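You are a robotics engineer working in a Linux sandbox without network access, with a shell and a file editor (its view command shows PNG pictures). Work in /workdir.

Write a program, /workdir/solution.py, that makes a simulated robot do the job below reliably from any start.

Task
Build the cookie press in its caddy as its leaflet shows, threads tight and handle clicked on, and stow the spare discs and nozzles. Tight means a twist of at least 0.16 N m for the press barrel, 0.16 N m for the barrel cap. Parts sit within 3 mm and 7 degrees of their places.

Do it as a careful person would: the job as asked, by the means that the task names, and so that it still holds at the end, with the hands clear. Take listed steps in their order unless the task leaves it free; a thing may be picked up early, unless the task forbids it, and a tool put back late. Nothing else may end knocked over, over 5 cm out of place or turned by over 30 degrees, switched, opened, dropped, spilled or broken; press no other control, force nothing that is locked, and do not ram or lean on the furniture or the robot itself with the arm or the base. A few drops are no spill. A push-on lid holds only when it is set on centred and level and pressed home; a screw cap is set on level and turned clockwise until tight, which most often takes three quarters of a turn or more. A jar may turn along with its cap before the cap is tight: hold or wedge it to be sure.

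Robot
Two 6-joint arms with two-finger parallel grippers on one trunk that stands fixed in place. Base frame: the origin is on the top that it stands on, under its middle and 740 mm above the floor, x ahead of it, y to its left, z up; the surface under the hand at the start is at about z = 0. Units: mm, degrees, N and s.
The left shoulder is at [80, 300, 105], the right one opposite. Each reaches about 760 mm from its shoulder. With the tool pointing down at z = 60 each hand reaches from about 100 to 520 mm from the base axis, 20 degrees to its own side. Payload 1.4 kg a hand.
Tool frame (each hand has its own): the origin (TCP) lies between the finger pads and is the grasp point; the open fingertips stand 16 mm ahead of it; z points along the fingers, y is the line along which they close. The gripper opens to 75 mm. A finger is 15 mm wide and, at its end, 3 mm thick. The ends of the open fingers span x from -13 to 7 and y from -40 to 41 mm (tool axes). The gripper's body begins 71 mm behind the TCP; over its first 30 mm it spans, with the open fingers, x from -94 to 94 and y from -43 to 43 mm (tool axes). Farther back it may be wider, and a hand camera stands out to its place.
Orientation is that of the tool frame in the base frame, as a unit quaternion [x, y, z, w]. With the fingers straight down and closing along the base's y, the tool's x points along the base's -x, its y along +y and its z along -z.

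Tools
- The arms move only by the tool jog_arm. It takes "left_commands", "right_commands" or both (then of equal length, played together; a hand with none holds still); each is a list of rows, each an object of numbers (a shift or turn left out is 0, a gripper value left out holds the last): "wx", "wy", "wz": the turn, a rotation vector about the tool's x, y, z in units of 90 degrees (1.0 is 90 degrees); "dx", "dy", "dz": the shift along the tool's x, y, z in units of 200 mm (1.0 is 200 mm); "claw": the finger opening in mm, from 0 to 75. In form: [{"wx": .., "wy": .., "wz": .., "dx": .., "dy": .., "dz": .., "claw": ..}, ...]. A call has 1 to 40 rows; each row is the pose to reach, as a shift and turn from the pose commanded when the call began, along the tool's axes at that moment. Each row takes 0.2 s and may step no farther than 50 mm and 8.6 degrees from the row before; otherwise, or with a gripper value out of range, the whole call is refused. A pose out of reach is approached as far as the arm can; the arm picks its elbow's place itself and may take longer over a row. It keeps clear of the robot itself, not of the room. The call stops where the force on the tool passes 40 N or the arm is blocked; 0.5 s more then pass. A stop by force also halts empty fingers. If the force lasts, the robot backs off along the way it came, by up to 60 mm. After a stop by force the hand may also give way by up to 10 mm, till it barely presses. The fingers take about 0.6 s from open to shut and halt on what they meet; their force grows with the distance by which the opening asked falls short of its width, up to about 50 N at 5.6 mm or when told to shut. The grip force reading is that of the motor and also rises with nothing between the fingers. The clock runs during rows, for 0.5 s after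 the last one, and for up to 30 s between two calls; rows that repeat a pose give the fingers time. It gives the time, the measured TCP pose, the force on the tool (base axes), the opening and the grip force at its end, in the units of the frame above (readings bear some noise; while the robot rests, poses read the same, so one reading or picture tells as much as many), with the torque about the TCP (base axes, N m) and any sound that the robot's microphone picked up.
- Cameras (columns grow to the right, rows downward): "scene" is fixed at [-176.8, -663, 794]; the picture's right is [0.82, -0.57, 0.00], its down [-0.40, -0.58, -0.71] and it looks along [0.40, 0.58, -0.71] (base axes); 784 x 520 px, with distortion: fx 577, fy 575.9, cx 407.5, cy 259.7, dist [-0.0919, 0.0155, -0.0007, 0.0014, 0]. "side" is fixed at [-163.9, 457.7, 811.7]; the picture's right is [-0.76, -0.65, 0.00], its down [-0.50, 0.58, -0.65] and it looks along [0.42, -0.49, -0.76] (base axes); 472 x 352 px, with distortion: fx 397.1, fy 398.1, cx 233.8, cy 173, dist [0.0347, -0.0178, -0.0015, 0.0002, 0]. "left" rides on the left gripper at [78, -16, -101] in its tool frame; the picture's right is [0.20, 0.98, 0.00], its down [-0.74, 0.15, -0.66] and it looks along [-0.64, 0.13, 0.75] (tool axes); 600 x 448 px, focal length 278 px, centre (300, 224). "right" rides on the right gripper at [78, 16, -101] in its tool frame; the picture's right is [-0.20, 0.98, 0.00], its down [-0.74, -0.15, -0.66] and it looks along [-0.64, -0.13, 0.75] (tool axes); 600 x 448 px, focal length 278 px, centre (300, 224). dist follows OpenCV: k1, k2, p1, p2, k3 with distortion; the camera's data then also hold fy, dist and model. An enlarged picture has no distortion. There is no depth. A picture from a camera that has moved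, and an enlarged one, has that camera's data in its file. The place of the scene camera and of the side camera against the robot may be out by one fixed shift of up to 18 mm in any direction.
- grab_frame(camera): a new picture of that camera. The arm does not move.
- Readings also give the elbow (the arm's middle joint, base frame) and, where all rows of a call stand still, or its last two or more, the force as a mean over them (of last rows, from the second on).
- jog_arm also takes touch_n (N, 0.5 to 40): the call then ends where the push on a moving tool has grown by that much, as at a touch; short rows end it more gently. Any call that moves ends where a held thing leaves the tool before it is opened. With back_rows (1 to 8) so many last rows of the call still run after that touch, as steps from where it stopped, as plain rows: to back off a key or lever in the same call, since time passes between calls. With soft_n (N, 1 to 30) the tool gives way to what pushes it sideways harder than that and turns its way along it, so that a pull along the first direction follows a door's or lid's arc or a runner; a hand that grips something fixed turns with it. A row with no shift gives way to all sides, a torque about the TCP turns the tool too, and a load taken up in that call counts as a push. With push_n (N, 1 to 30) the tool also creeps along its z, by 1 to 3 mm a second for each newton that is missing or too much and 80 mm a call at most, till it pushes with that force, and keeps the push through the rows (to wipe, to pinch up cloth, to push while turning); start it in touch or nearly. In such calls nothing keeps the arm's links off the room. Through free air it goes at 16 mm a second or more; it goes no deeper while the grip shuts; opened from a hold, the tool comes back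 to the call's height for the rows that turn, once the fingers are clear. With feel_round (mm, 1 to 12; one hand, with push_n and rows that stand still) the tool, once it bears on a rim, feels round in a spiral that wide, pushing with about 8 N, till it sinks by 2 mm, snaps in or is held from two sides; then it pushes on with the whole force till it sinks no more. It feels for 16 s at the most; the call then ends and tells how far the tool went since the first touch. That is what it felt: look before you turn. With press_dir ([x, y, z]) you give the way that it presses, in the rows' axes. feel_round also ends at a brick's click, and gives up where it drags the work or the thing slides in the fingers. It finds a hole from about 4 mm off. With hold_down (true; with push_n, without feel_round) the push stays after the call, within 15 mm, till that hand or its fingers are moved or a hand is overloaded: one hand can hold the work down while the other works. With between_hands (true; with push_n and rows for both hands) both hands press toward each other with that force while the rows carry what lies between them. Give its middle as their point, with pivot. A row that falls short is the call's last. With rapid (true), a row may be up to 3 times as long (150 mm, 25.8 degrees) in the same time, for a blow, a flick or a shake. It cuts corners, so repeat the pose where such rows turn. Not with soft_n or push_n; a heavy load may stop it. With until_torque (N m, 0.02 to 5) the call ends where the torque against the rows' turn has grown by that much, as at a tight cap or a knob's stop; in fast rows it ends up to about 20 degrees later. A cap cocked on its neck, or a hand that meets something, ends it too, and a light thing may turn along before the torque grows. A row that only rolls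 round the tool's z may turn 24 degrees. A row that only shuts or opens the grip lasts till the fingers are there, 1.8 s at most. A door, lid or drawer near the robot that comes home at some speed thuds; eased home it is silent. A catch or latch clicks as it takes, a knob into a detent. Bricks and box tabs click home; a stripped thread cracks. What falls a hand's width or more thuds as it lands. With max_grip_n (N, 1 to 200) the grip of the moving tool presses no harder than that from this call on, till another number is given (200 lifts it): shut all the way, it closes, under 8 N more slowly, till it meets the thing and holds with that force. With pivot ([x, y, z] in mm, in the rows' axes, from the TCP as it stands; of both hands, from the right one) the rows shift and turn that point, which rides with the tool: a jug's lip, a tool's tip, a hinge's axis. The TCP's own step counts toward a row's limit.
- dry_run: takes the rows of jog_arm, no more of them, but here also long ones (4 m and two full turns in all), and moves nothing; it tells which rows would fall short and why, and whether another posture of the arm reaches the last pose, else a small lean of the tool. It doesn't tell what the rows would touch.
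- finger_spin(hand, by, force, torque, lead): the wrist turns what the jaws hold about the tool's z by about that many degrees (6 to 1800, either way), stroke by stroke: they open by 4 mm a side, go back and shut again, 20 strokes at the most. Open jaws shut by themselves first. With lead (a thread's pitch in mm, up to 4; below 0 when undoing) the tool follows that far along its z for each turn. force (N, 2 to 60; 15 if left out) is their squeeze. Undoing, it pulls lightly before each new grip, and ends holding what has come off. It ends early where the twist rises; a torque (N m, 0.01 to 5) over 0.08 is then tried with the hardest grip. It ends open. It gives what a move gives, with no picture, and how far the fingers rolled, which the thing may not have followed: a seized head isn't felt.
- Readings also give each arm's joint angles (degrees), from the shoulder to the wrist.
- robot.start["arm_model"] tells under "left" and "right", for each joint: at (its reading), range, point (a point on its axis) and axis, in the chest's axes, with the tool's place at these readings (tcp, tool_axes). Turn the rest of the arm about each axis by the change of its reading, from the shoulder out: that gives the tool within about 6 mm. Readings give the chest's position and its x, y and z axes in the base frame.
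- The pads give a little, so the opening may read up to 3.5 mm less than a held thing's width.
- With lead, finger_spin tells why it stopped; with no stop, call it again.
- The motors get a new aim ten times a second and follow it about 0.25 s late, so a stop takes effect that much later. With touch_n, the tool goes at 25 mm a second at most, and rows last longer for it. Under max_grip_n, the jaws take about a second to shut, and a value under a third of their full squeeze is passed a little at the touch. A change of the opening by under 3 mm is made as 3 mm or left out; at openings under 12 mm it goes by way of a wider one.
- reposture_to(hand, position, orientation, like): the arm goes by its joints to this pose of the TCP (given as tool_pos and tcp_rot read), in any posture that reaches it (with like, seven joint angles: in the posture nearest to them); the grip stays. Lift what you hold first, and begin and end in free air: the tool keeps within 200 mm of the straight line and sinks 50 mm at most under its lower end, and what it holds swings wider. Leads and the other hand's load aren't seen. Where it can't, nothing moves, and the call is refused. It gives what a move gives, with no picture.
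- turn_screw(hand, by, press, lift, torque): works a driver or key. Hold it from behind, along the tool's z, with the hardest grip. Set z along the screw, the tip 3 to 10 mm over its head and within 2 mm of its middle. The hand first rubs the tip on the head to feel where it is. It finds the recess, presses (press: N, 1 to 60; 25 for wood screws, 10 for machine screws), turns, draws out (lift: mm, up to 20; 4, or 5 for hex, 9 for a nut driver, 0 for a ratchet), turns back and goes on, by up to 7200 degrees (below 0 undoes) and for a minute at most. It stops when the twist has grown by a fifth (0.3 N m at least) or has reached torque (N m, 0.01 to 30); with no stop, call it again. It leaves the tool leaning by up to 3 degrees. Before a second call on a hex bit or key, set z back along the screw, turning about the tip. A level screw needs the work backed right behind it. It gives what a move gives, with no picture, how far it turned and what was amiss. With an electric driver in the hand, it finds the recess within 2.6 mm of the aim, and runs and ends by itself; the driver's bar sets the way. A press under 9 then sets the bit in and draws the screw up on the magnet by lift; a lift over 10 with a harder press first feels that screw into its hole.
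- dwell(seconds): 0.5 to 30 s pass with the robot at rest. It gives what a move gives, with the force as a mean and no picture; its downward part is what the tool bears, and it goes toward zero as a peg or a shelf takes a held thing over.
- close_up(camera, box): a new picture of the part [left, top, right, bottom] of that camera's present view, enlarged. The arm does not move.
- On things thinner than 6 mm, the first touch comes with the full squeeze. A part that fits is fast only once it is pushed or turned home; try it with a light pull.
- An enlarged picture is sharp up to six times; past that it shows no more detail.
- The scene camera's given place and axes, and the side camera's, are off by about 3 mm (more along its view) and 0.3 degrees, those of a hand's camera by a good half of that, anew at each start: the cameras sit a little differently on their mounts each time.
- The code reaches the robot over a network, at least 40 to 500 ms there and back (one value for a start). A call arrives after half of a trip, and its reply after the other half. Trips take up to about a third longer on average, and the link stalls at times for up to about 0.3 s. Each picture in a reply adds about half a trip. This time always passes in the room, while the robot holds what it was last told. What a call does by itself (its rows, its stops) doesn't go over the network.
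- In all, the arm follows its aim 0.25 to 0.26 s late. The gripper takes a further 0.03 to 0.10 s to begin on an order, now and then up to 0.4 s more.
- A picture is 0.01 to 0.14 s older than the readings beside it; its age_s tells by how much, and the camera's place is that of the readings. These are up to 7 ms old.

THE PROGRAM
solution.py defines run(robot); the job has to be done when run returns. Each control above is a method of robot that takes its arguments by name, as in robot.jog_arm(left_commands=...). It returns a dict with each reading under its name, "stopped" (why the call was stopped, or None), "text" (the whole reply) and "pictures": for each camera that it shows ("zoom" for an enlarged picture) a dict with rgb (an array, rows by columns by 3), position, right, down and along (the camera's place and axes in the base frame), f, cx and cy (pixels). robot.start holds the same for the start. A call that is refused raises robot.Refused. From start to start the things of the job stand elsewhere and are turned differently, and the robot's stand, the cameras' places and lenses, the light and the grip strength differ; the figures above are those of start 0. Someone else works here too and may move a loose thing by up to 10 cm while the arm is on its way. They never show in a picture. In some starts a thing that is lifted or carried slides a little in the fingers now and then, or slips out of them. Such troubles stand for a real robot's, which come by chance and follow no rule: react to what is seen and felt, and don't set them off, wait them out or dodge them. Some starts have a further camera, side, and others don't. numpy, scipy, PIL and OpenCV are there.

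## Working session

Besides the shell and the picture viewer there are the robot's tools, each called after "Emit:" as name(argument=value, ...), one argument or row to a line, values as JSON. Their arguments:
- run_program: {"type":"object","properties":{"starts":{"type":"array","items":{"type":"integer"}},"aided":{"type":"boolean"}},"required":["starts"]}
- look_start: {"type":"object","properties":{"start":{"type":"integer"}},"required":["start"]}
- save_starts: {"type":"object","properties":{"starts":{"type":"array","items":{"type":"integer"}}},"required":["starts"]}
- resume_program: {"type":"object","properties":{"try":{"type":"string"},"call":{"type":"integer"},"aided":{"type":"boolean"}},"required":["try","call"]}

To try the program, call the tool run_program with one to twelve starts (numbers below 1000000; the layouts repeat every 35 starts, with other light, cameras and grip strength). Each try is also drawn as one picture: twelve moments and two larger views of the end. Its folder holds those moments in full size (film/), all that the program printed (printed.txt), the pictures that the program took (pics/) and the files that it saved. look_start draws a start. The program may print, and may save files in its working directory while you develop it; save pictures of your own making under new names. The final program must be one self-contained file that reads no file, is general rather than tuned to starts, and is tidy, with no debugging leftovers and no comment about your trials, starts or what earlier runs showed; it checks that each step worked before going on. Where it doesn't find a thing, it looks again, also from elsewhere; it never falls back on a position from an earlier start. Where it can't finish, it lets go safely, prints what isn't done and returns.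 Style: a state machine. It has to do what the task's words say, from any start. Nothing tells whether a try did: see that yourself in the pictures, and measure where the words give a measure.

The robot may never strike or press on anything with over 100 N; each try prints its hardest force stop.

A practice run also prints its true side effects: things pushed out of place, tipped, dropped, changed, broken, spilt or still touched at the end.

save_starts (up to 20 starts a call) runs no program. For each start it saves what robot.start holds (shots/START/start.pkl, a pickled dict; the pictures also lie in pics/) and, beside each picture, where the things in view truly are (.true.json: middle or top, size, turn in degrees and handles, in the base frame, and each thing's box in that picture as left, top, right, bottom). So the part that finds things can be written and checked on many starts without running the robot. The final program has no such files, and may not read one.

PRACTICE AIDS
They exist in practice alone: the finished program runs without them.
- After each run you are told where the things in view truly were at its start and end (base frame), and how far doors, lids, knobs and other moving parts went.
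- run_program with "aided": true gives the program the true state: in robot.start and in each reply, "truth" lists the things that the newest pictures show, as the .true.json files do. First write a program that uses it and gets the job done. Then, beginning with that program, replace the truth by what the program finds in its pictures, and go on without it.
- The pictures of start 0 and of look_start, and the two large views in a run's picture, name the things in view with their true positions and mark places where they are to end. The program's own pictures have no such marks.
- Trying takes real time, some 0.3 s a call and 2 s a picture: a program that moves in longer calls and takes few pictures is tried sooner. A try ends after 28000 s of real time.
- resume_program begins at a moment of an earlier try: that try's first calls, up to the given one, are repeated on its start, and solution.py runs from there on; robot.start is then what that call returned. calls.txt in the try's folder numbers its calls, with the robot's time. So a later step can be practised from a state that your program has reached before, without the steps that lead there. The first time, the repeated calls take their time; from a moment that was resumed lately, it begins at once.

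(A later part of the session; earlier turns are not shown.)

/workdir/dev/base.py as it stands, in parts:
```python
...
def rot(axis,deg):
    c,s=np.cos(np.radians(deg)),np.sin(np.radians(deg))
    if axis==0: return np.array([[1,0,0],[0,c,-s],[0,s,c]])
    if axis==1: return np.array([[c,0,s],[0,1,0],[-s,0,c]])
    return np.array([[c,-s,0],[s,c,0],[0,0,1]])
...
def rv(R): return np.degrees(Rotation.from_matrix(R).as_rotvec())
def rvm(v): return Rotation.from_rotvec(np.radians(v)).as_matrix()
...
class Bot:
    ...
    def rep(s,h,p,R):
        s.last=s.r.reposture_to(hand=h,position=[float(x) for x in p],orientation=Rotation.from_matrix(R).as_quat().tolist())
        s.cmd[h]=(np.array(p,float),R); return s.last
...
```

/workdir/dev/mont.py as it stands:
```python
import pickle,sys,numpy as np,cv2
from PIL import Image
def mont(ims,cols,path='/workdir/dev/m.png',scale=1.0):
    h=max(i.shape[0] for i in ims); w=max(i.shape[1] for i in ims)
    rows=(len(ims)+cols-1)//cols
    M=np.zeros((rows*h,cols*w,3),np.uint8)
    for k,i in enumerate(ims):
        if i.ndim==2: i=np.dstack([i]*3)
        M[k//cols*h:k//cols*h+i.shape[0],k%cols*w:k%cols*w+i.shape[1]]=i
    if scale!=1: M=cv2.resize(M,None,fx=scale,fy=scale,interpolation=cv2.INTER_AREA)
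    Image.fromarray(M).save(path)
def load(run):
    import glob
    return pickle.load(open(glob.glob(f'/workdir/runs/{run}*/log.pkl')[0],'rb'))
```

View /workdir/dev/m.png

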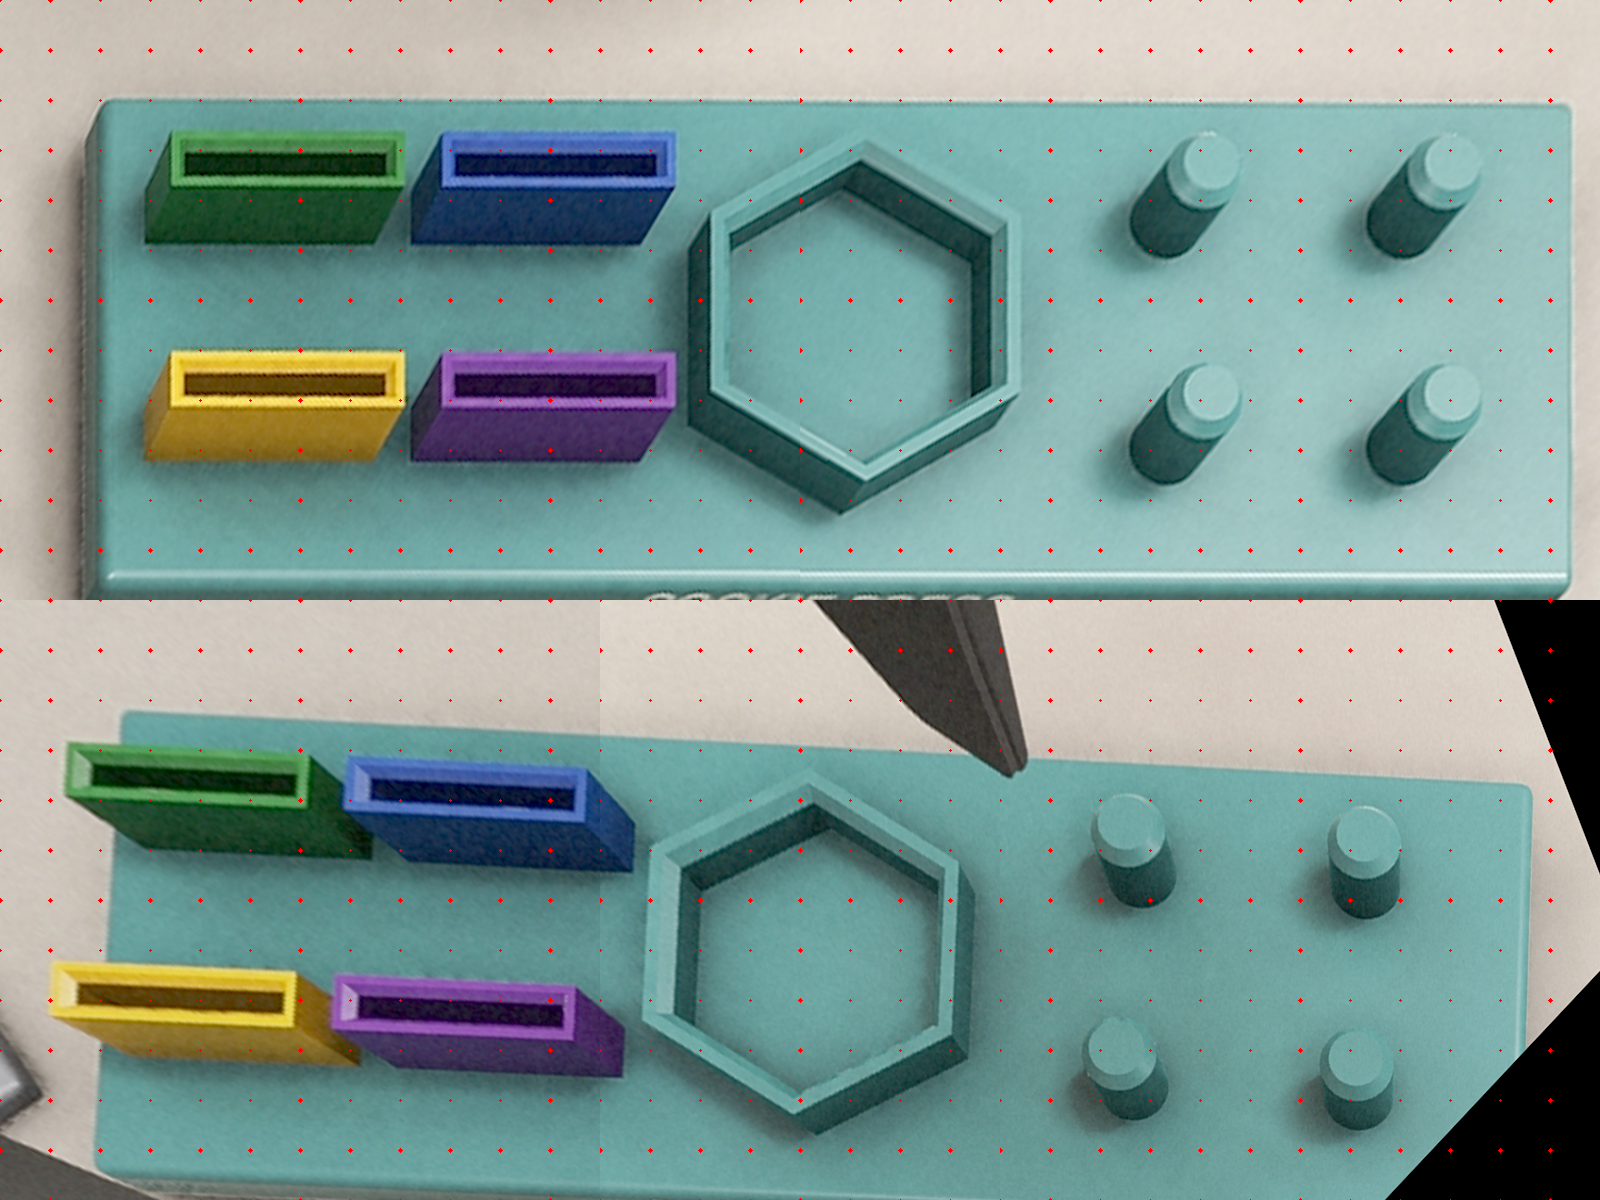

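```bash
cd /workdir/dev; cat > vis0.py <<'E'
import numpy as np, cv2
from scipy.spatial import ConvexHull
from base import *
def unit(v): return v/np.maximum(np.linalg.norm(v,axis=-1,keepdims=True),1e-9)
class View:
    def __init__(s,pic):
        s.rgb=pic['rgb']; s.img=cv2.GaussianBlur(s.rgb.astype(np.float32),(0,0),0.7)
        u,_,vt=np.linalg.svd(np.array([pic['right'],pic['down'],pic['along']]).T)
        s.R=u@vt; s.p=np.array(pic['position'],float); s.f=np.array([pic['f'],pic.get('fy',pic['f'])]); s.c=np.array([pic['cx'],pic['cy']])-0.5
        s.h,s.w=s.rgb.shape[:2]; s.dist=pic.get('dist')
    def pix(s,C):
        x=C[...,:2]/np.maximum(C[...,2:],1e-3)
        if s.dist is not None:
            k1,k2,p1,p2,k3=s.dist; r2=(x*x).sum(-1); a,b=x[...,0],x[...,1]; g=1+k1*r2+k2*r2*r2+k3*r2**3
            x=np.stack([a*g+2*p1*a*b+p2*(r2+2*a*a),b*g+p1*(r2+2*b*b)+2*p2*a*b],-1)
        return x*s.f+s.c
    def project(s,P): return s.pix((P-s.p)@s.R)
class Shape:
    def __init__(s): s.P=[];s.T=[];s.rods=[];s.solids=[]
    def line(s,a,b,n):
        a,b=np.array(a,float),np.array(b,float); t=(np.arange(n)[:,None]+1)/(n+1)
        s.P.append(a+(b-a)*t); s.T.append(np.tile(unit(b-a),(n,1)))
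    def loop(s,V,n):
        for i in range(len(V)): s.line(V[i],V[(i+1)%len(V)],n[i%len(n)])
    def circle(s,r,z,n=24,at=(0,0)):
        a=np.arange(n)*2*np.pi/n; s.P.append(np.c_[at[0]+r*np.cos(a),at[1]+r*np.sin(a),np.full(n,z)]); s.T.append(np.c_[-np.sin(a),np.cos(a),0*a])
    def rod(s,a,b,r0,r1,n): s.rods.append((np.array(a,float),np.array(b,float),r0,r1,n))
    def solid(s,V,shrink=0.25):
        e=np.unique(ConvexHull(V).equations.round(5),axis=0); e[:,3]+=shrink; s.solids.append(e)
    def drum(s,r0,z0,r1,z1,at=(0,0)):
        a=np.arange(20)*np.pi/10; s.solid(np.vstack([np.c_[at[0]+r*np.cos(a),at[1]+r*np.sin(a),np.full(20,z)] for r,z in((r0,z0),(r1,z1))]),0.1)
    def edges(s,eye):
        P,T=list(s.P),list(s.T)
        for a,b,r0,r1,n in s.rods:
            L=np.linalg.norm(b-a); ax=(b-a)/L; e=eye-a; h=e@ax; rad=e-h*ax; d=np.linalg.norm(rad); u=rad/max(d,1e-9); v=np.cross(ax,u)
            c=(r0+(r1-r0)*h/L)/max(d,1e-9); t=(np.arange(n)[:,None]+1)/(n+1)
            for sg in(1,-1):
                m=np.clip(c,-1,1)*u+sg*np.sqrt(max(1-c*c,0))*v if abs(c)<1 else 0*u
                p0,p1=a+r0*m,b+r1*m; P.append(p0+(p1-p0)*t); T.append(np.tile(unit(p1-p0),(n,1)))
        return np.vstack(P),np.vstack(T)
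def hidden(P,eye,solids):
    out=np.zeros(len(P),bool); D=eye-P
    for e in solids:
        s0=P@e[:,:3].T+e[:,3]; sd=D@e[:,:3].T; t=-s0/np.where(np.abs(sd)<1e-9,1e-9,sd)
        out|=np.maximum(np.where(sd<0,t,-1).max(1),0)<np.minimum(np.where(sd>=0,t,2).min(1),1)
    return out
def profile(view,uv,n,L):
    k=np.arange(-L-1,L+2); t=np.stack([-n[:,1],n[:,0]],1); acc=0
    for o in(-2,-1,0,1,2):
        g=(uv[:,None]+k[None,:,None]*n[:,None]+o*t[:,None]).astype(np.float32)
        acc=acc+cv2.remap(view.img,g[...,0],g[...,1],cv2.INTER_LINEAR,borderMode=cv2.BORDER_REPLICATE)
    acc=acc/5; return np.linalg.norm(acc[:,2:]-acc[:,:-2],axis=-1)/2
def search(view,uv,n,L,thr=2.5):
    g=profile(view,uv,n,L+1); c=g[:,1:-1]; pk=(c>=g[:,:-2])&(c>g[:,2:])&(c>thr)
    off=np.arange(-L,L+1)+0.5*(g[:,:-2]-g[:,2:])/np.minimum(g[:,:-2]-2*c+g[:,2:],-1e-6)
    sc=np.where(pk,np.sqrt(c)*np.exp(-0.5*(np.clip(off,-99,99)/(0.6*L))**2),0); j=sc.argmax(1); i=np.arange(len(j))
    return np.where(sc[i,j]>0,off[i,j],np.nan),c[i,j]
def draw(view,uv,ok=None,s=1):
    im=cv2.resize((255*(view.rgb/255)**0.7).astype(np.uint8),None,fx=s,fy=s,interpolation=cv2.INTER_CUBIC)
    for i,(u,v) in enumerate(uv):
        cv2.circle(im,(int(round(((u+.5)*s-.5)*8)),int(round(((v+.5)*s-.5)*8))),8,(255,0,0) if ok is None or not ok[i] else (0,255,0),-1,cv2.LINE_AA,3)
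    return im
E
cat > cad.py <<'E'
from vis0 import *
from mont import *
from scipy.optimize import least_squares
D0=dict(sx0=-114,sx1=-60,sy=22,sl=23.5,sw=5.5,il=21,iw=3,iz=26,b=12,ho=31,hi=27,hz=22,hiz=20,px0=66,px1=114,py=23,pr=7.2,pt=5,pz=26,pc=23.5,rho=3,hx=0)
def caddy(d,solids=True):
    s=Shape(); g=type('D',(),d)
    def rect(x,y,a,b,z): return np.array([[x-a,y-b,z],[x+a,y-b,z],[x+a,y+b,z],[x-a,y+b,z]])
    def hexa(r,z): a=np.radians(30+60*np.arange(6)); return np.c_[g.hx+r/np.cos(np.pi/6)*np.cos(a),r/np.cos(np.pi/6)*np.sin(a),np.full(6,z)]
    for x in(g.sx0,g.sx1):
        for y in(-g.sy,g.sy):
            top,bot=rect(x,y,g.sl,g.sw,28),rect(x,y,g.sl,g.sw,g.b)
            s.loop(top,(10,3)); s.loop(bot,(10,3)); inn=rect(x,y,g.il,g.iw,g.iz); s.loop(inn,(10,2))
            for a,b in zip(top,bot): s.line(a,b,3)
            if solids:
                up=rect(x,y,g.il+1.5,g.iw+1.5,28); lo=rect(x,y,g.il,g.iw,g.b)
                for i in range(4): s.solid(np.vstack([A[[i,(i+1)%4]] for A in(top,bot,inn,up,lo)]),0.1)
    H=[hexa(g.ho,g.hz),hexa(g.ho,g.b),hexa(g.hi,g.hiz),hexa(g.hi,g.b)]
    for h in H: s.loop(h,(7,))
    if solids:
        for i in range(6): s.solid(np.vstack([A[[i,(i+1)%6]] for A in H+[hexa(g.hi+2,g.hz)]]),0.1)
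    for x in(g.px0,g.px1):
        for y in(-g.py,g.py):
            s.circle(g.pt,g.pz,12,(x,y)); s.circle(g.pr,g.pc,16,(x,y)); s.circle(g.pr,g.b,16,(x,y)); s.rod([x,y,g.b],[x,y,g.pc],g.pr,g.pr,3)
            if solids: s.drum(g.pr,g.b,g.pr,g.pc,(x,y)); s.drum(g.pr,g.pc,g.pt,g.pz,(x,y))
    V=rect(0,0,150-g.rho,50-g.rho,g.b-g.rho)
    for i in range(4): s.rod(V[i],V[(i+1)%4],g.rho,g.rho,(30,10)[i%2])
    if solids: s.solid(np.vstack([rect(0,0,150,50,0),rect(0,0,150,50,g.b-3),rect(0,0,147,47,g.b)]),0.1)
    return s
def coarse(view,uv,n,L):
    g=cv2.GaussianBlur(view.img,(0,0),1.5); gx=cv2.Sobel(g,-1,1,0)/8; gy=cv2.Sobel(g,-1,0,1)/8
    A=np.round(np.arctan2(n[:,1],n[:,0])/np.pi*12).astype(int)%12; S=np.zeros((2*L+1,2*L+1),np.float32)
    for a in np.unique(A):
        r=np.linalg.norm(gx*np.cos(a*np.pi/12)+gy*np.sin(a*np.pi/12),axis=-1); m=np.sqrt((gx*gx+gy*gy).sum(-1)); r=(r/(m+2))**3
        r=cv2.copyMakeBorder(r.astype(np.float32),L,L,L,L,0)
        for u,v in uv[A==a].round().astype(int): S+=r[v:v+2*L+1,u:u+2*L+1]
    j=np.unravel_index(S.argmax(),S.shape); return np.array([j[1]-L,j[0]-L]),S.max()/len(uv)
if __name__=='__main__':
    L={l['tag']:l for l in load('006')}; L.update({l['tag']:l for l in load('005') if l['tag'][0]=='h'})
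    groups=[['cadA','cadC'],['cA1','cB1'],['cA2','cB2','cC2'],['h0'],['h1'],['h2'],['h3'],['h4']]
    Rc=rot(2,-109); c=np.array([308,-163,0.])
    G=[[View(L[k]['pic']) for k in g] for g in groups]; names=list(D0); d=dict(D0)
    X=[np.zeros(6) for g in G]
    def pose(x): return rvm(x[3:])@Rc,c+x[:3]
    sh=caddy(d)
    def samples(sh,v,x):
        R,t=pose(x); eye=(v.p-t)@R; P,T=sh.edges(eye); uv=v.project(P@R.T+t); u2=v.project((P+T*.1)@R.T+t); tt=unit(u2-uv)
        ok=~hidden(P,eye,sh.solids)&(uv>4).all(1)&(uv<[v.w-5,v.h-5]).all(1)
        return P,uv,np.c_[-tt[:,1],tt[:,0]],ok
    for i,g in enumerate(G):
        best=None
        for yaw in range(-6,7):
            x=np.array([0,0,0,0,0,yaw*1.]); v=g[0]; P,uv,n,ok=samples(sh,v,x); dv,sc=coarse(v,uv[ok],n[ok],70)
            if best is None or sc>best[0]:
                R,t=pose(x); dep=((P[ok]@R.T+t-v.p)@v.R)[:,2].mean(); x[:3]=v.R[:,:2]@(dv/v.f*dep); best=(sc,x)
        X[i]=best[1]
    for it,Ls in enumerate([12,10,8,6,5,4,4,3,3,3,2,2]):
        sh=caddy(d); obs=[]
        for i,g in enumerate(G):
            for v in g:
                P,uv,n,ok=samples(sh,v,X[i]); off,st=search(v,uv,n,Ls); ok&=np.isfinite(off); obs.append((i,v,ok,(uv+n*np.nan_to_num(off)[:,None])[ok],n[ok]))
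        free=it>=5
        def res(z):
            dd=dict(zip(names,z[6*len(G):])) if free else d; s2=caddy(dd,False) if free else sh; r=[]
            for i,v,ok,m,n in obs:
                R,t=pose(z[6*i:6*i+6]); P,T=s2.edges((v.p-t)@R); r.append(((v.project(P[ok]@R.T+t)-m)*n).sum(1))
            return np.concatenate(r)
        z=least_squares(res,np.concatenate(X+([np.array([d[k] for k in names],float)] if free else [])),loss='cauchy',f_scale=Ls/6,max_nfev=8)
        X=[z.x[6*i:6*i+6] for i in range(len(G))]
        if free: d=dict(zip(names,z.x[6*len(G):]))
        print(Ls,np.median(np.abs(z.fun)).round(2),len(z.fun))
    print({k:round(float(v),2) for k,v in d.items()}); print(np.array(X).round(2))
    ims=[]; sh=caddy(d)
    for i,j in[(1,0),(2,1),(2,2),(5,0)]:
        v=G[i][j]; P,uv,n,ok=samples(sh,v,X[i]); off,_=search(v,uv,n,3); ims.append(draw(v,uv[ok],np.abs(np.nan_to_num(off[ok],nan=9))<0.8))
    mont(ims,2)
E
time python3 cad.py
```

```text
12 1.48 5092
10 1.22 5125
8 1.04 5074
6 0.89 5040
5 0.82 5002
4 0.43 4954
4 0.35 4648
3 0.31 4818
3 0.31 4844
3 0.33 5080
2 0.27 4632
2 0.27 4726
{'sx0': -226.87, 'sx1': -173.07, 'sy': 21.94, 'sl': 23.26, 'sw': 5.47, 'il': 20.02, 'iw': 2.32, 'iz': 26.57, 'b': 14.31, 'ho': 31.09, 'hi': 26.98, 'hz': 22.16, 'hiz': 19.69, 'px0': -46.05, 'px1': 1.07, 'py': 22.95, 'pr': 7.49, 'pt': 5.34, 'pz': 27.23, 'pc': 25.37, 'rho': 1.0, 'hx': -112.77}
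[[-4.7100e+01 -1.0873e+02  1.6710e+01 -2.3000e-01  1.0000e+00 -7.7000e-01]
 [-3.7280e+01 -9.2860e+01 -3.4000e-01  1.9400e+00  1.1000e-01 -1.6600e+00]
 [-4.2040e+01 -9.8100e+01 -1.2900e+00  1.7200e+00  8.2000e-01 -1.9100e+00]
 [-3.8120e+01 -9.3540e+01 -3.4500e+00  2.3400e+00 -3.0000e-01 -1.5600e+00]
 [-4.0120e+01 -9.6650e+01 -8.4000e-01  1.7800e+00  3.2000e-01 -2.2200e+00]
 [-4.5040e+01 -9.8730e+01  4.3000e-01  2.1200e+00  1.4800e+00 -2.2600e+00]
 [-4.0290e+01 -9.8470e+01  7.1000e-01  9.6000e-01 -6.0000e-02 -2.7300e+00]
 [-5.0040e+01 -1.0225e+02  1.0000e-01  2.0900e+00  2.2000e+00 -2.0200e+00]]
real	1m8.370s
user	1m13.705s
sys	0m2.983s
```

View /workdir/dev/m.png

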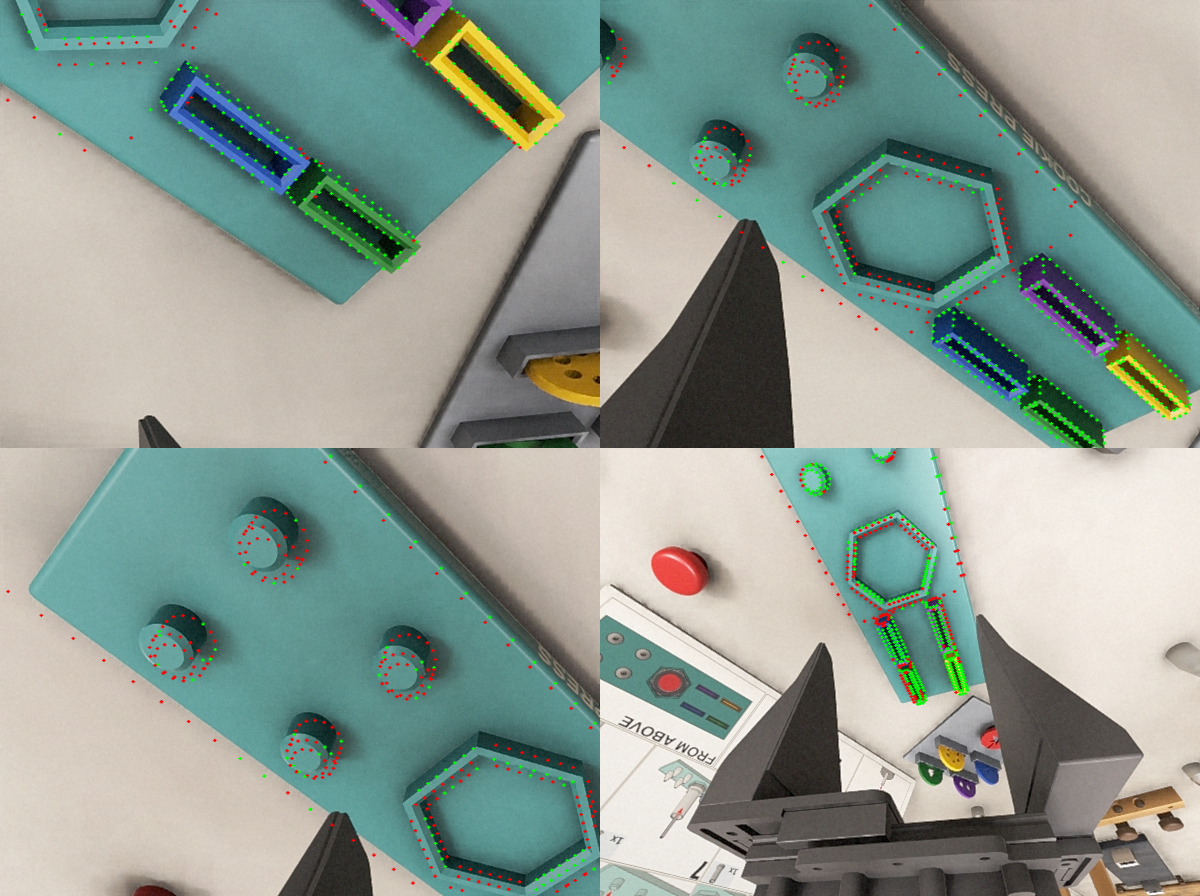

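```bash
cd /workdir/dev; python3 - <<'E'
s=open('cad.py').read()
s=s.replace("D0=dict(sx0=-114,sx1=-60,sy=22,sl=23.5,sw=5.5,il=21,iw=3,iz=26,b=12,ho=31,hi=27,hz=22,hiz=20,px0=66,px1=114,py=23,pr=7.2,pt=5,pz=26,pc=23.5,rho=3,hx=0)",
"D0=dict(sx0=-116,sx1=-62,sy=22,sl=23.4,sw=5.4,il=20.4,iw=2.4,iz=26.5,b=14,ho=31,hi=26.5,hz=24,hiz=21.5,px0=68,px1=116,py=23,pr=7.5,pt=5.3,pz=28,pc=25.5,rho=2.5,bx=150,by=50)")
s=s.replace("g.hx+","").replace("V=rect(0,0,150-g.rho,50-g.rho","V=rect(0,0,g.bx-g.rho,g.by-g.rho").replace("free=it>=5","free=it>=2").replace("[12,10,8,6,5,4,4,3,3,3,2,2]","[14,12,12,10,8,6,5,4,3,3,2,2]")
s=s.replace("            return np.concatenate(r)","            if free: r.append((z[6*len(G):]-np.array(list(D0.values())))*np.array([30 if k in('rho','by') else 1 for k in names]))\n            return np.concatenate(r)").replace("max_nfev=8","max_nfev=5").replace("print(np.array(X).round(2))","np.set_printoptions(suppress=True);print(np.array(X).round(2))")
open('cad.py','w').write(s)
E
time python3 cad.py
```

```text
14 0.92 5157
12 0.82 5191
12 0.57 5213
10 0.45 5027
8 0.4 4856
6 0.33 4837
5 0.3 4834
4 0.29 4810
3 0.27 4757
3 0.26 4761
2 0.24 4601
2 0.23 4600
{'sx0': -118.68, 'sx1': -63.65, 'sy': 22.42, 'sl': 23.75, 'sw': 5.58, 'il': 20.5, 'iw': 2.38, 'iz': 26.52, 'b': 13.8, 'ho': 30.42, 'hi': 28.24, 'hz': 21.59, 'hiz': 15.77, 'px0': 69.17, 'px1': 118.25, 'py': 23.49, 'pr': 7.71, 'pt': 5.56, 'pz': 27.04, 'pc': 25.11, 'rho': 7.72, 'bx': 153.69, 'by': 50.0}
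[[  7.13 -24.32 -10.73   0.1    0.15  -0.26]
 [  2.28  11.82  -1.51   1.83   0.14  -1.69]
 [  1.45   7.18  -3.42   1.61   0.73  -2.08]
 [  1.74  11.01  -3.45   2.22  -0.14  -1.77]
 [  0.61   7.78  -2.87   2.03   0.48  -2.39]
 [ -3.01   6.03  -0.96   1.65   1.39  -2.13]
 [  3.65   7.22  -1.93   1.81  -0.03  -2.41]
 [ -1.36   3.86  -5.92   1.46   0.56  -2.02]]
real	0m57.643s
user	1m0.158s
sys	0m2.792s
```

View /workdir/dev/m.png

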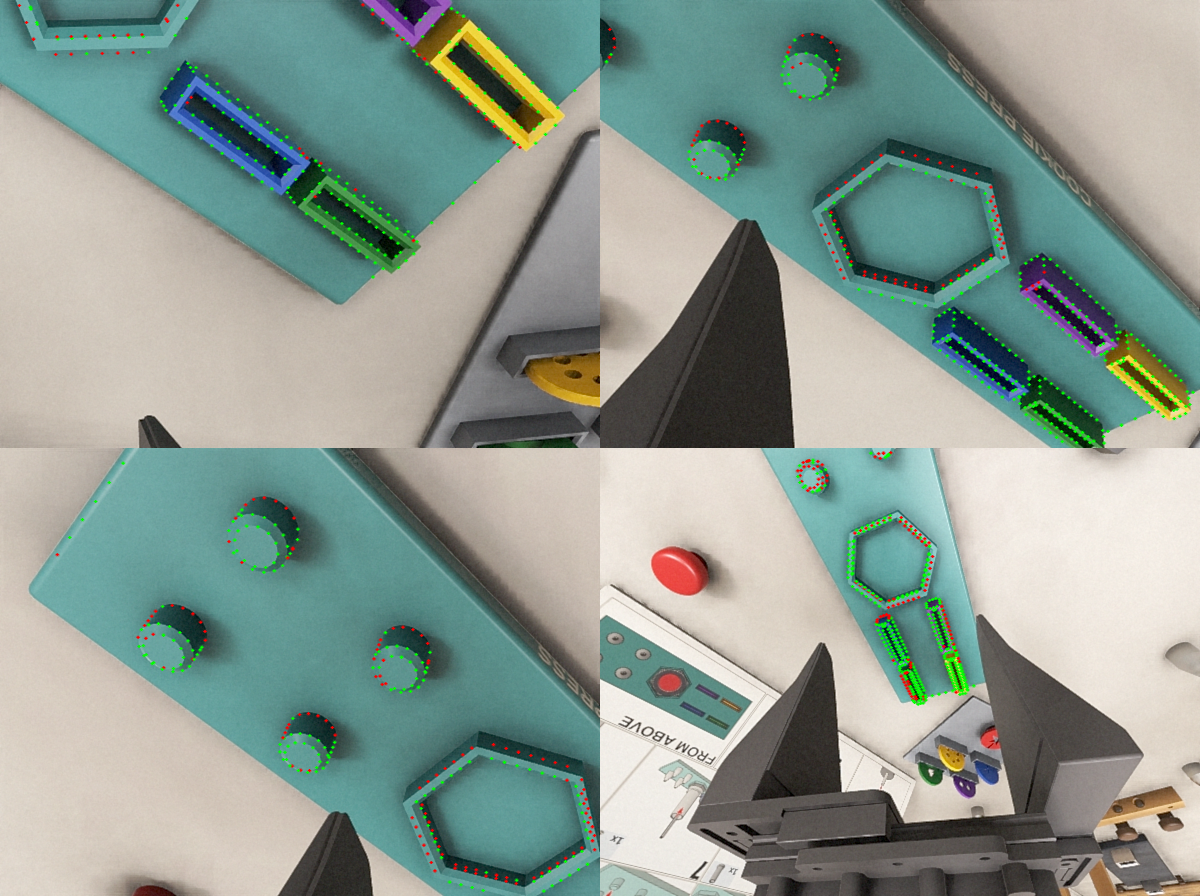

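```bash
cd /workdir/dev; python3 - <<'E'
s=open('cad.py').read()
s=s.replace("ho=31,hi=26.5,hz=24,hiz=21.5","ho=31,hi=26.6,hz=22,hiz=20").replace("pc=25.5,rho=2.5,bx=150,by=50","pc=26")
s=s.replace("g.rho","2.5").replace("g.bx","150").replace("g.by","50").replace("rect(0,0,150,50,0),rect(0,0,150,50,g.b-3),rect(0,0,147,47,g.b)","rect(0,0,149.8,49.8,2),rect(0,0,149.8,49.8,g.b-2.5),rect(0,0,147.5,47.5,g.b)").replace("free=it>=2","free=it>=5").replace("[14,12,12,10,8,6,5,4,3,3,2,2]","[14,12,10,8,6,5,5,4,3,3,2,2]")
open('cad.py','w').write(s)
E
time python3 cad.py
```

```text
14 0.98 5276
12 0.87 5302
10 0.77 5267
8 0.68 5263
6 0.56 5255
5 0.42 5266
5 0.38 5222
4 0.34 5179
3 0.31 5125
3 0.3 5133
2 0.25 4917
2 0.24 4921
{'sx0': -118.19, 'sx1': -63.53, 'sy': 22.3, 'sl': 23.59, 'sw': 5.55, 'il': 20.36, 'iw': 2.36, 'iz': 26.52, 'b': 13.85, 'ho': 31.92, 'hi': 27.74, 'hz': 20.18, 'hiz': 17.2, 'px0': 68.33, 'px1': 117.24, 'py': 23.47, 'pr': 7.66, 'pt': 5.56, 'pz': 27.2, 'pc': 25.23}
[[  4.05 -20.52  -5.82   0.13   0.18  -0.27]
 [  2.18  11.38  -0.57   2.     0.02  -1.65]
 [  0.7    6.55  -2.76   1.86   0.63  -1.92]
 [  0.8   10.67  -2.16   2.5    0.5   -1.86]
 [ -0.22   7.38  -1.61   2.48   1.36  -2.38]
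 [ -2.43   7.48  -3.03   2.21   1.14  -2.18]
 [  2.9    7.02  -0.8    2.13   0.21  -2.34]
 [ -3.11   3.38  -4.86   1.68   1.36  -2.06]]
real	0m51.088s
user	0m53.280s
sys	0m2.916s
```

View /workdir/dev/m.png

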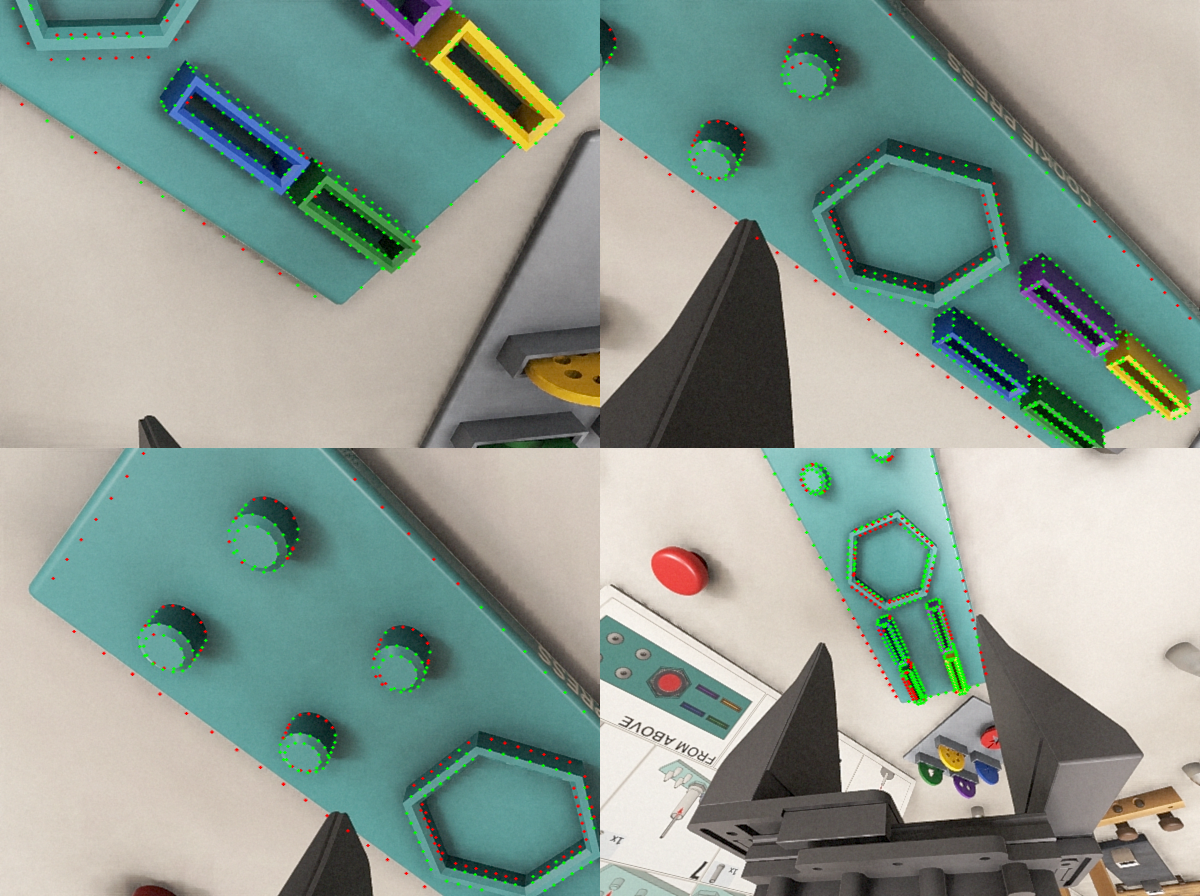

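```bash
cd /workdir/dev; cat > vis.py <<'E'
import numpy as np, cv2
from scipy.spatial import ConvexHull
from base import *
def unit(v): return v/np.maximum(np.linalg.norm(v,axis=-1,keepdims=True),1e-9)
PAINT=dict(table=(180,180,180),teal=(68,152,155),green=(42,125,50),blue=(38,85,205),yellow=(222,190,42),purple=(120,55,190),red=(190,30,32),black=(45,45,50),grey=(120,125,135),white=(230,230,230),steel=(150,150,150))
def features(rgb):
    s=rgb.sum(-1)+30
    return np.stack([(rgb[...,0]-rgb[...,1])/s,(2*rgb[...,2]-rgb[...,0]-rgb[...,1])/s*0.58,0.25*np.log(s)],-1).astype(np.float32)
class View:
    def __init__(s,pic):
        s.rgb=pic['rgb']; s.img=cv2.GaussianBlur(s.rgb.astype(np.float32),(0,0),0.7)
        u,_,vt=np.linalg.svd(np.array([pic['right'],pic['down'],pic['along']]).T)
        s.R=u@vt; s.p=np.array(pic['position'],float); s.f=np.array([pic['f'],pic.get('fy',pic['f'])]); s.c=np.array([pic['cx'],pic['cy']])-0.5
        s.h,s.w=s.rgb.shape[:2]; s.dist=pic.get('dist'); s.feat=features(s.img); s.both=np.dstack([s.img,s.feat]); s.grads={}
    def pix(s,C):
        x=C[...,:2]/np.maximum(C[...,2:],1e-3)
        if s.dist is not None:
            k1,k2,p1,p2,k3=s.dist; r2=(x*x).sum(-1); a,b=x[...,0],x[...,1]; g=1+k1*r2+k2*r2*r2+k3*r2**3
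            x=np.stack([a*g+2*p1*a*b+p2*(r2+2*a*a),b*g+p1*(r2+2*b*b)+2*p2*a*b],-1)
        return x*s.f+s.c
    def project(s,P): return s.pix((P-s.p)@s.R)
    def grad(s,blur):
        if blur not in s.grads:
            F=cv2.GaussianBlur(s.feat,(0,0),blur); G=np.dstack([cv2.Sobel(F,-1,1,0),cv2.Sobel(F,-1,0,1)])*(blur/8)
            G/=np.linalg.norm(G,axis=-1,keepdims=True)+0.006; G[[0,-1]]=0; G[:,[0,-1]]=0; s.grads[blur]=G
        return s.grads[blur]
class Shape:
    def __init__(s): s.P=[];s.T=[];s.rods=[];s.solids=[]
    def line(s,a,b,n):
        a,b=np.array(a,float),np.array(b,float); t=(np.arange(n)[:,None]+1)/(n+1)
        s.P.append(a+(b-a)*t); s.T.append(np.tile(unit(b-a),(n,1)))
    def loop(s,V,n):
        for i in range(len(V)): s.line(V[i],V[(i+1)%len(V)],n[i%len(n)])
    def circle(s,r,z,n=24,at=(0,0)):
        a=np.arange(n)*2*np.pi/n; s.P.append(np.c_[at[0]+r*np.cos(a),at[1]+r*np.sin(a),np.full(n,z)]); s.T.append(np.c_[-np.sin(a),np.cos(a),0*a])
    def rod(s,a,b,r0,r1,n): s.rods.append((np.array(a,float),np.array(b,float),r0,r1,n))
    def solid(s,V,paint):
        V=np.asarray(V,float); c=V.mean(0); s.solids.append((np.unique(ConvexHull(V).equations.round(4),axis=0),c,np.linalg.norm(V-c,axis=1).max(),paint))
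    def drum(s,prof,paint,at=(0,0),n=24):
        a=np.arange(n)*2*np.pi/n; s.solid(np.vstack([np.c_[at[0]+r*np.cos(a),at[1]+r*np.sin(a),np.full(n,z)] for r,z in prof]),paint)
    def edges(s,eye):
        P,T=list(s.P),list(s.T)
        for a,b,r0,r1,n in s.rods:
            L=np.linalg.norm(b-a); ax=(b-a)/L; e=eye-a; h=e@ax; rad=e-h*ax; d=np.linalg.norm(rad); u=rad/max(d,1e-9); v=np.cross(ax,u)
            c=(r0+(r1-r0)*h/L)/max(d,1e-9); t=(np.arange(n)[:,None]+1)/(n+1)
            for sg in(1,-1):
                m=c*u+sg*np.sqrt(1-c*c)*v if abs(c)<1 else 0*u
                p0,p1=a+r0*m,b+r1*m; P.append(p0+(p1-p0)*t); T.append(np.tile(unit(p1-p0),(n,1)))
        return np.vstack(P),np.vstack(T)
    def cast(s,eye,D):
        "distance, face normal and solid number for unit rays"
        far=np.full(len(D),np.inf); N=np.zeros_like(D); which=np.full(len(D),-1)
        for k,(E,c,r,_) in enumerate(s.solids):
            i=np.flatnonzero(((c-eye)@(c-eye)-(D@(c-eye))**2)<r*r)
            if not len(i): continue
            sd=D[i]@E[:,:3].T; t=-(E[:,:3]@eye+E[:,3])/np.where(np.abs(sd)<1e-9,1e-9,sd)
            enter=np.where(sd<0,t,-1e9); j=enter.argmax(1); e=enter.max(1); hit=(e<np.where(sd>=0,t,1e9).min(1))&(e>0)&(e<far[i])
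            i=i[hit]; far[i]=e[hit]; N[i]=E[j[hit],:3]; which[i]=k
        return far,N,which
def outline(shape,R,t,view,mask=True):
    eye=(view.p-t)@R; P,T=shape.edges(eye); D=P-eye; dist=np.linalg.norm(D,axis=1); D=D/dist[:,None]
    S=unit(np.cross(D,T)); gap=max(1.2/view.f[0],0.3/dist.mean())
    sides=[shape.cast(eye,unit(D+sg*gap*S)) for sg in(-1,1)]
    paints=[x[3] for x in shape.solids]+['table']; col=np.array([PAINT[p] for p in paints],float); odd=np.array([p in('steel','white') for p in paints])
    F=[features(col[w]*np.where(w<0,1,0.5+0.5*np.clip((N@R.T)[:,2],0,1))[:,None]) for _,N,w in sides]
    e=F[1]-F[0]; size=np.linalg.norm(e,axis=1); shiny=odd[sides[0][2]]|odd[sides[1][2]]
    uv=view.project(P@R.T+t); tt=unit(view.project((P+0.1*T)@R.T+t)-uv); n=np.c_[-tt[:,1],tt[:,0]]
    n*=np.sign(((view.project((P+0.1*S)@R.T+t)-uv)*n).sum(1))[:,None]
    seen=np.maximum(sides[0][0],sides[1][0])>dist-1.5-2*gap*dist
    ok=seen&(shiny|(size>0.05))&(uv>3).all(1)&(uv<[view.w-4,view.h-4]).all(1)
    e=np.where(shiny[:,None],0,unit(e)).astype(np.float32)
    return (P[ok],n[ok],e[ok]) if mask else (P,n,e,ok)
def peaks(view,uv,n,e,L):
    k=np.arange(-L-2,L+3); t=np.stack([-n[:,1],n[:,0]],1); acc=0
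    for o in(-1.5,0,1.5):
        g=(uv[:,None]+k[None,:,None]*n[:,None]+o*t[:,None]).astype(np.float32)
        acc=acc+np.dstack([cv2.remap(im,g,None,cv2.INTER_LINEAR,borderMode=cv2.BORDER_REPLICATE) for im in(view.img,view.feat)])/3
    g=np.linalg.norm(acc[:,2:,:3]-acc[:,:-2,:3],axis=-1)/2; c=g[:,1:-1]; pk=(c>=g[:,:-2])&(c>g[:,2:])
    off=np.arange(-L,L+1)+np.clip(0.5*(g[:,:-2]-g[:,2:])/np.minimum(g[:,:-2]-2*c+g[:,2:],-1e-6),-1,1)
    dF=acc[:,4:,3:]-acc[:,:-4,3:]; agree=np.where(e.any(1)[:,None],np.clip((unit(dF)*e[:,None]).sum(-1),0,1)**3,1)
    return off,pk*agree*c*c/(c*c+36)
def pull(view,uv,n,e,sig):
    off,w=peaks(view,uv,n,e,int(np.ceil(2.5*sig))); w=w*np.exp(-0.5*(off/sig)**2); tot=w.sum(1)+1e-9
    return (w*off).sum(1)/tot,tot/(tot+0.15)
def response(view,uv,n,e,blur):
    u=np.clip(uv[...,0].round().astype(int),0,view.w-1); v=np.clip(uv[...,1].round().astype(int),0,view.h-1); G=view.grad(blur)[v,u]
    d=G[...,:3]*n[...,:1]+G[...,3:]*n[...,1:]; a=G[...,3:]*n[...,:1]-G[...,:3]*n[...,1:]
    return np.where(e.any(-1),np.maximum((d*e).sum(-1),0)**2,(d*d).sum(-1))-0.5*(a*a).sum(-1)
def slide(shape,R,t,view,reach):
    P,n,e=outline(shape,R,t,view)
    if len(P)<10: return t,0
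    k=max(1,len(P)//150); P,n,e=P[::k],n[::k],e[::k]; W=P@R.T+t; depth=((W-view.p)@view.R)[:,2].mean(); L=reach*view.f[0]/depth
    step=max(1.5,L/18); g=np.arange(-L,L+1,step); O=np.stack(np.meshgrid(g,g),-1).reshape(-1,2)
    sc=response(view,view.project(W)+O[:,None],n,e,round(step*0.8*2)/2).mean(1); j=sc.argmax()
    return t+view.R[:,:2]@(O[j]/view.f*depth),sc[j]
def align(shape,R,t,views,sig_t,sig_r,schedule):
    R0,t0=R,t; W0=np.diag(np.r_[1/np.broadcast_to(sig_t,3),1/np.radians(np.broadcast_to(sig_r,3))])
    for it,sig in enumerate(schedule):
        S=[outline(shape,R,t,v) for v in views]
        for _ in range(3):
            H=W0@W0; g=-H@np.r_[t-t0,np.radians(rv(R@R0.T))]; confs=[]
            for v,(P,n,e) in zip(views,S):
                if not len(P): continue
                A=P@R.T; uv=v.project(A+t); off,w=pull(v,uv,n,e,sig); confs.append(w)
                Jt=np.stack([((v.project(A+t+0.1*d)-uv)*n).sum(1)*10 for d in np.eye(3)],1); J=np.c_[Jt,np.cross(A,Jt)]
                w=w/(0.5*sig)**2; H=H+J.T@(J*w[:,None]); g=g+J.T@(w*off)
            x=np.linalg.solve(H,g); t=t+x[:3]; R=rvm(np.degrees(x[3:]))@R
    return R,t,np.concatenate(confs).mean() if confs else 0,np.linalg.inv(H)
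def draw(view,uv,ok=None,s=1):
    im=cv2.resize((255*(view.rgb/255)**0.7).astype(np.uint8),None,fx=s,fy=s,interpolation=cv2.INTER_CUBIC)
    for i,(u,v) in enumerate(uv):
        cv2.circle(im,(int(round(((u+.5)*s-.5)*8)),int(round(((v+.5)*s-.5)*8))),8,(255,0,0) if ok is None or not ok[i] else (0,255,0),-1,cv2.LINE_AA,3)
    return im
def overlay(shape,R,t,v,s=1):
    P,n,e=outline(shape,R,t,v); uv=v.project(P@R.T+t); return draw(v,uv,pull(v,uv,n,e,0.8)[1]>0.5,s)
E
cat > cad.py <<'E'
from vis import *
from mont import *
from scipy.optimize import least_squares
D0=dict(sx0=-116,sx1=-62,sy=22,sl=23.3,sw=5.4,il=20.3,iw=2.4,iz=26.5,b=14,ho=31,hi=26.6,hz=22,hiz=20,px0=68,px1=116,py=23,pr=7.5,pt=5.5,pz=28,pc=26)
def caddy(d=D0,solids=True):
    s=Shape(); g=type('D',(),d)
    def rect(x,y,a,b,z): return np.array([[x-a,y-b,z],[x+a,y-b,z],[x+a,y+b,z],[x-a,y+b,z]])
    def hexa(r,z): a=np.radians(30+60*np.arange(6)); return np.c_[r/np.cos(np.pi/6)*np.cos(a),r/np.cos(np.pi/6)*np.sin(a),np.full(6,z)]
    for x,y,c in((g.sx0,g.sy,'green'),(g.sx1,g.sy,'blue'),(g.sx0,-g.sy,'yellow'),(g.sx1,-g.sy,'purple')):
            top,bot=rect(x,y,g.sl,g.sw,28),rect(x,y,g.sl,g.sw,g.b)
            s.loop(top,(7,2)); s.loop(bot,(7,2)); inn=rect(x,y,g.il,g.iw,g.iz); s.loop(inn,(5,1))
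            for a,b in zip(top,bot): s.line(a,b,2)
            if solids:
                up=rect(x,y,g.il+1.5,g.iw+1.5,28); lo=rect(x,y,g.il,g.iw,g.b)
                for i in range(4): s.solid(np.vstack([A[[i,(i+1)%4]] for A in(top,bot,inn,up,lo)]),c)
    H=[hexa(g.ho,g.hz),hexa(g.ho,g.b),hexa(g.hi,g.hiz),hexa(g.hi,g.b)]
    for h in H: s.loop(h,(6,))
    if solids:
        for i in range(6): s.solid(np.vstack([A[[i,(i+1)%6]] for A in H+[hexa(g.hi+2,g.hz)]]),'teal')
    for x in(g.px0,g.px1):
        for y in(-g.py,g.py):
            s.circle(g.pr,g.pc,16,(x,y)); s.circle(g.pr,g.b,16,(x,y)); s.rod([x,y,g.b],[x,y,g.pc],g.pr,g.pr,3)
            if solids: s.drum([(g.pr,g.b),(g.pr,g.pc),(g.pt,g.pz)],'teal',(x,y))
    r=3;V=rect(0,0,150-r,50-r,g.b-r)
    for i in range(4): s.rod(V[i],V[(i+1)%4],r,r,(36,14)[i%2])
    if solids: s.solid(np.vstack([rect(0,0,150,50,2)]+[rect(0,0,150-r+r*np.cos(a),50-r+r*np.cos(a),g.b-r+r*np.sin(a)) for a in np.radians([0,22,45,67,90])]),'teal')
    return s
def fitcad(sh,g,Rc,c):
    best=max((slide(sh,rot(2,y)@Rc,c,g[0],25)[::-1]+(y,) for y in range(-6,7,2)),key=lambda x:x[0])
    return align(sh,rot(2,best[2])@Rc,best[1],g,15,4,[10,7,5,3.5,2.5,1.7,1.2,1.0])
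if __name__=='__main__':
    np.set_printoptions(suppress=True)
    L={l['tag']:l for l in load('006')}; L.update({l['tag']:l for l in load('005') if l['tag'][0]=='h'})
    groups=[['cadA','cadC'],['cA1','cB1'],['cA2','cB2','cC2'],['h0'],['h1'],['h2'],['h3'],['h4']]
    Rc=rot(2,-109); c=np.array([308,-163,0.])
    G=[[View(L[k]['pic']) for k in g] for g in groups]; names=list(D0); d=dict(D0); sh=caddy(d); X=[]
    for g in G:
        R,t,q,C=fitcad(sh,g,Rc,c); X.append(np.r_[t-c,rv(R@Rc.T)]); print(X[-1].round(2),q.round(2))
    def pose(x): return rvm(x[3:])@Rc,c+x[:3]
    for it,sig in enumerate([2.5,2,1.5,1.2,1,1]):
        sh=caddy(d); obs=[]
        for i,g in enumerate(G):
            for v in g:
                R,t=pose(X[i]); P,n,e,ok=outline(sh,R,t,v,False); uv=v.project(P@R.T+t)[ok]; off,w=pull(v,uv,n[ok],e[ok],sig); obs.append((i,v,ok,uv+n[ok]*off[:,None],n[ok],np.sqrt(w)))
        def res(z):
            s2=caddy(dict(zip(names,z[6*len(G):])),False); r=[]
            for i,v,ok,m,n,w in obs:
                R,t=pose(z[6*i:6*i+6]); P,T=s2.edges((v.p-t)@R); r.append(((v.project(P[ok]@R.T+t)-m)*n).sum(1)*w)
            return np.concatenate(r+[(z[6*len(G):]-np.array(list(D0.values())))*0.5])
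        z=least_squares(res,np.concatenate(X+[np.array([d[k] for k in names],float)]),method='lm',max_nfev=210)
        X=[z.x[6*i:6*i+6] for i in range(len(G))]; d=dict(zip(names,z.x[6*len(G):]))
    print({k:round(float(v),2) for k,v in d.items()}); print(np.array(X).round(2))
    sh=caddy(d); mont([overlay(sh,*pose(X[i]),G[i][j]) for i,j in[(1,0),(2,1),(2,2),(5,0)]],2)
E
time python3 cad.py
```

```text
[ -2.3  -11.57   4.01   0.3    0.99  -0.49] 0.67
[-2.3   8.28  7.05  2.9   5.83 -1.86] 0.54
[-2.46  6.24  0.13  2.39  1.66 -1.98] 0.58
[-2.89  8.34  4.59  2.74  3.59 -1.97] 0.65
[-2.14  6.08  2.92  2.79  3.42 -2.42] 0.64
[-5.24  5.33  1.76  2.22  3.09 -2.45] 0.63
[ 1.38  7.96  2.29  1.77  1.92 -2.57] 0.68
[-5.42  3.35 -3.21  2.04  1.84 -1.93] 0.64
{'sx0': -118.3, 'sx1': -64.05, 'sy': 22.37, 'sl': 23.41, 'sw': 5.53, 'il': 20.13, 'iw': 2.4, 'iz': 26.62, 'b': 13.79, 'ho': 32.87, 'hi': 25.86, 'hz': 22.46, 'hiz': 20.59, 'px0': 66.9, 'px1': 115.51, 'py': 23.61, 'pr': 7.61, 'pt': 5.5, 'pz': 28.0, 'pc': 25.27}
[[  1.44 -19.14  -3.02   0.04   1.3   -0.65]
 [  0.35  10.8   -1.02   3.56   3.11  -1.57]
 [ -1.04   5.53  -1.87   2.52   1.65  -1.78]
 [  0.86  10.38  -2.9    3.24   1.12  -1.53]
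 [ -0.75   6.57  -0.58   2.6    1.82  -2.36]
 [ -3.93   6.48  -0.48   1.85   2.62  -2.44]
 [  1.35   6.35   1.07   2.34   1.86  -2.32]
 [ -4.82   2.68  -3.8    2.1    2.14  -1.9 ]]
real	0m24.018s
user	0m22.972s
sys	0m0.770s
```

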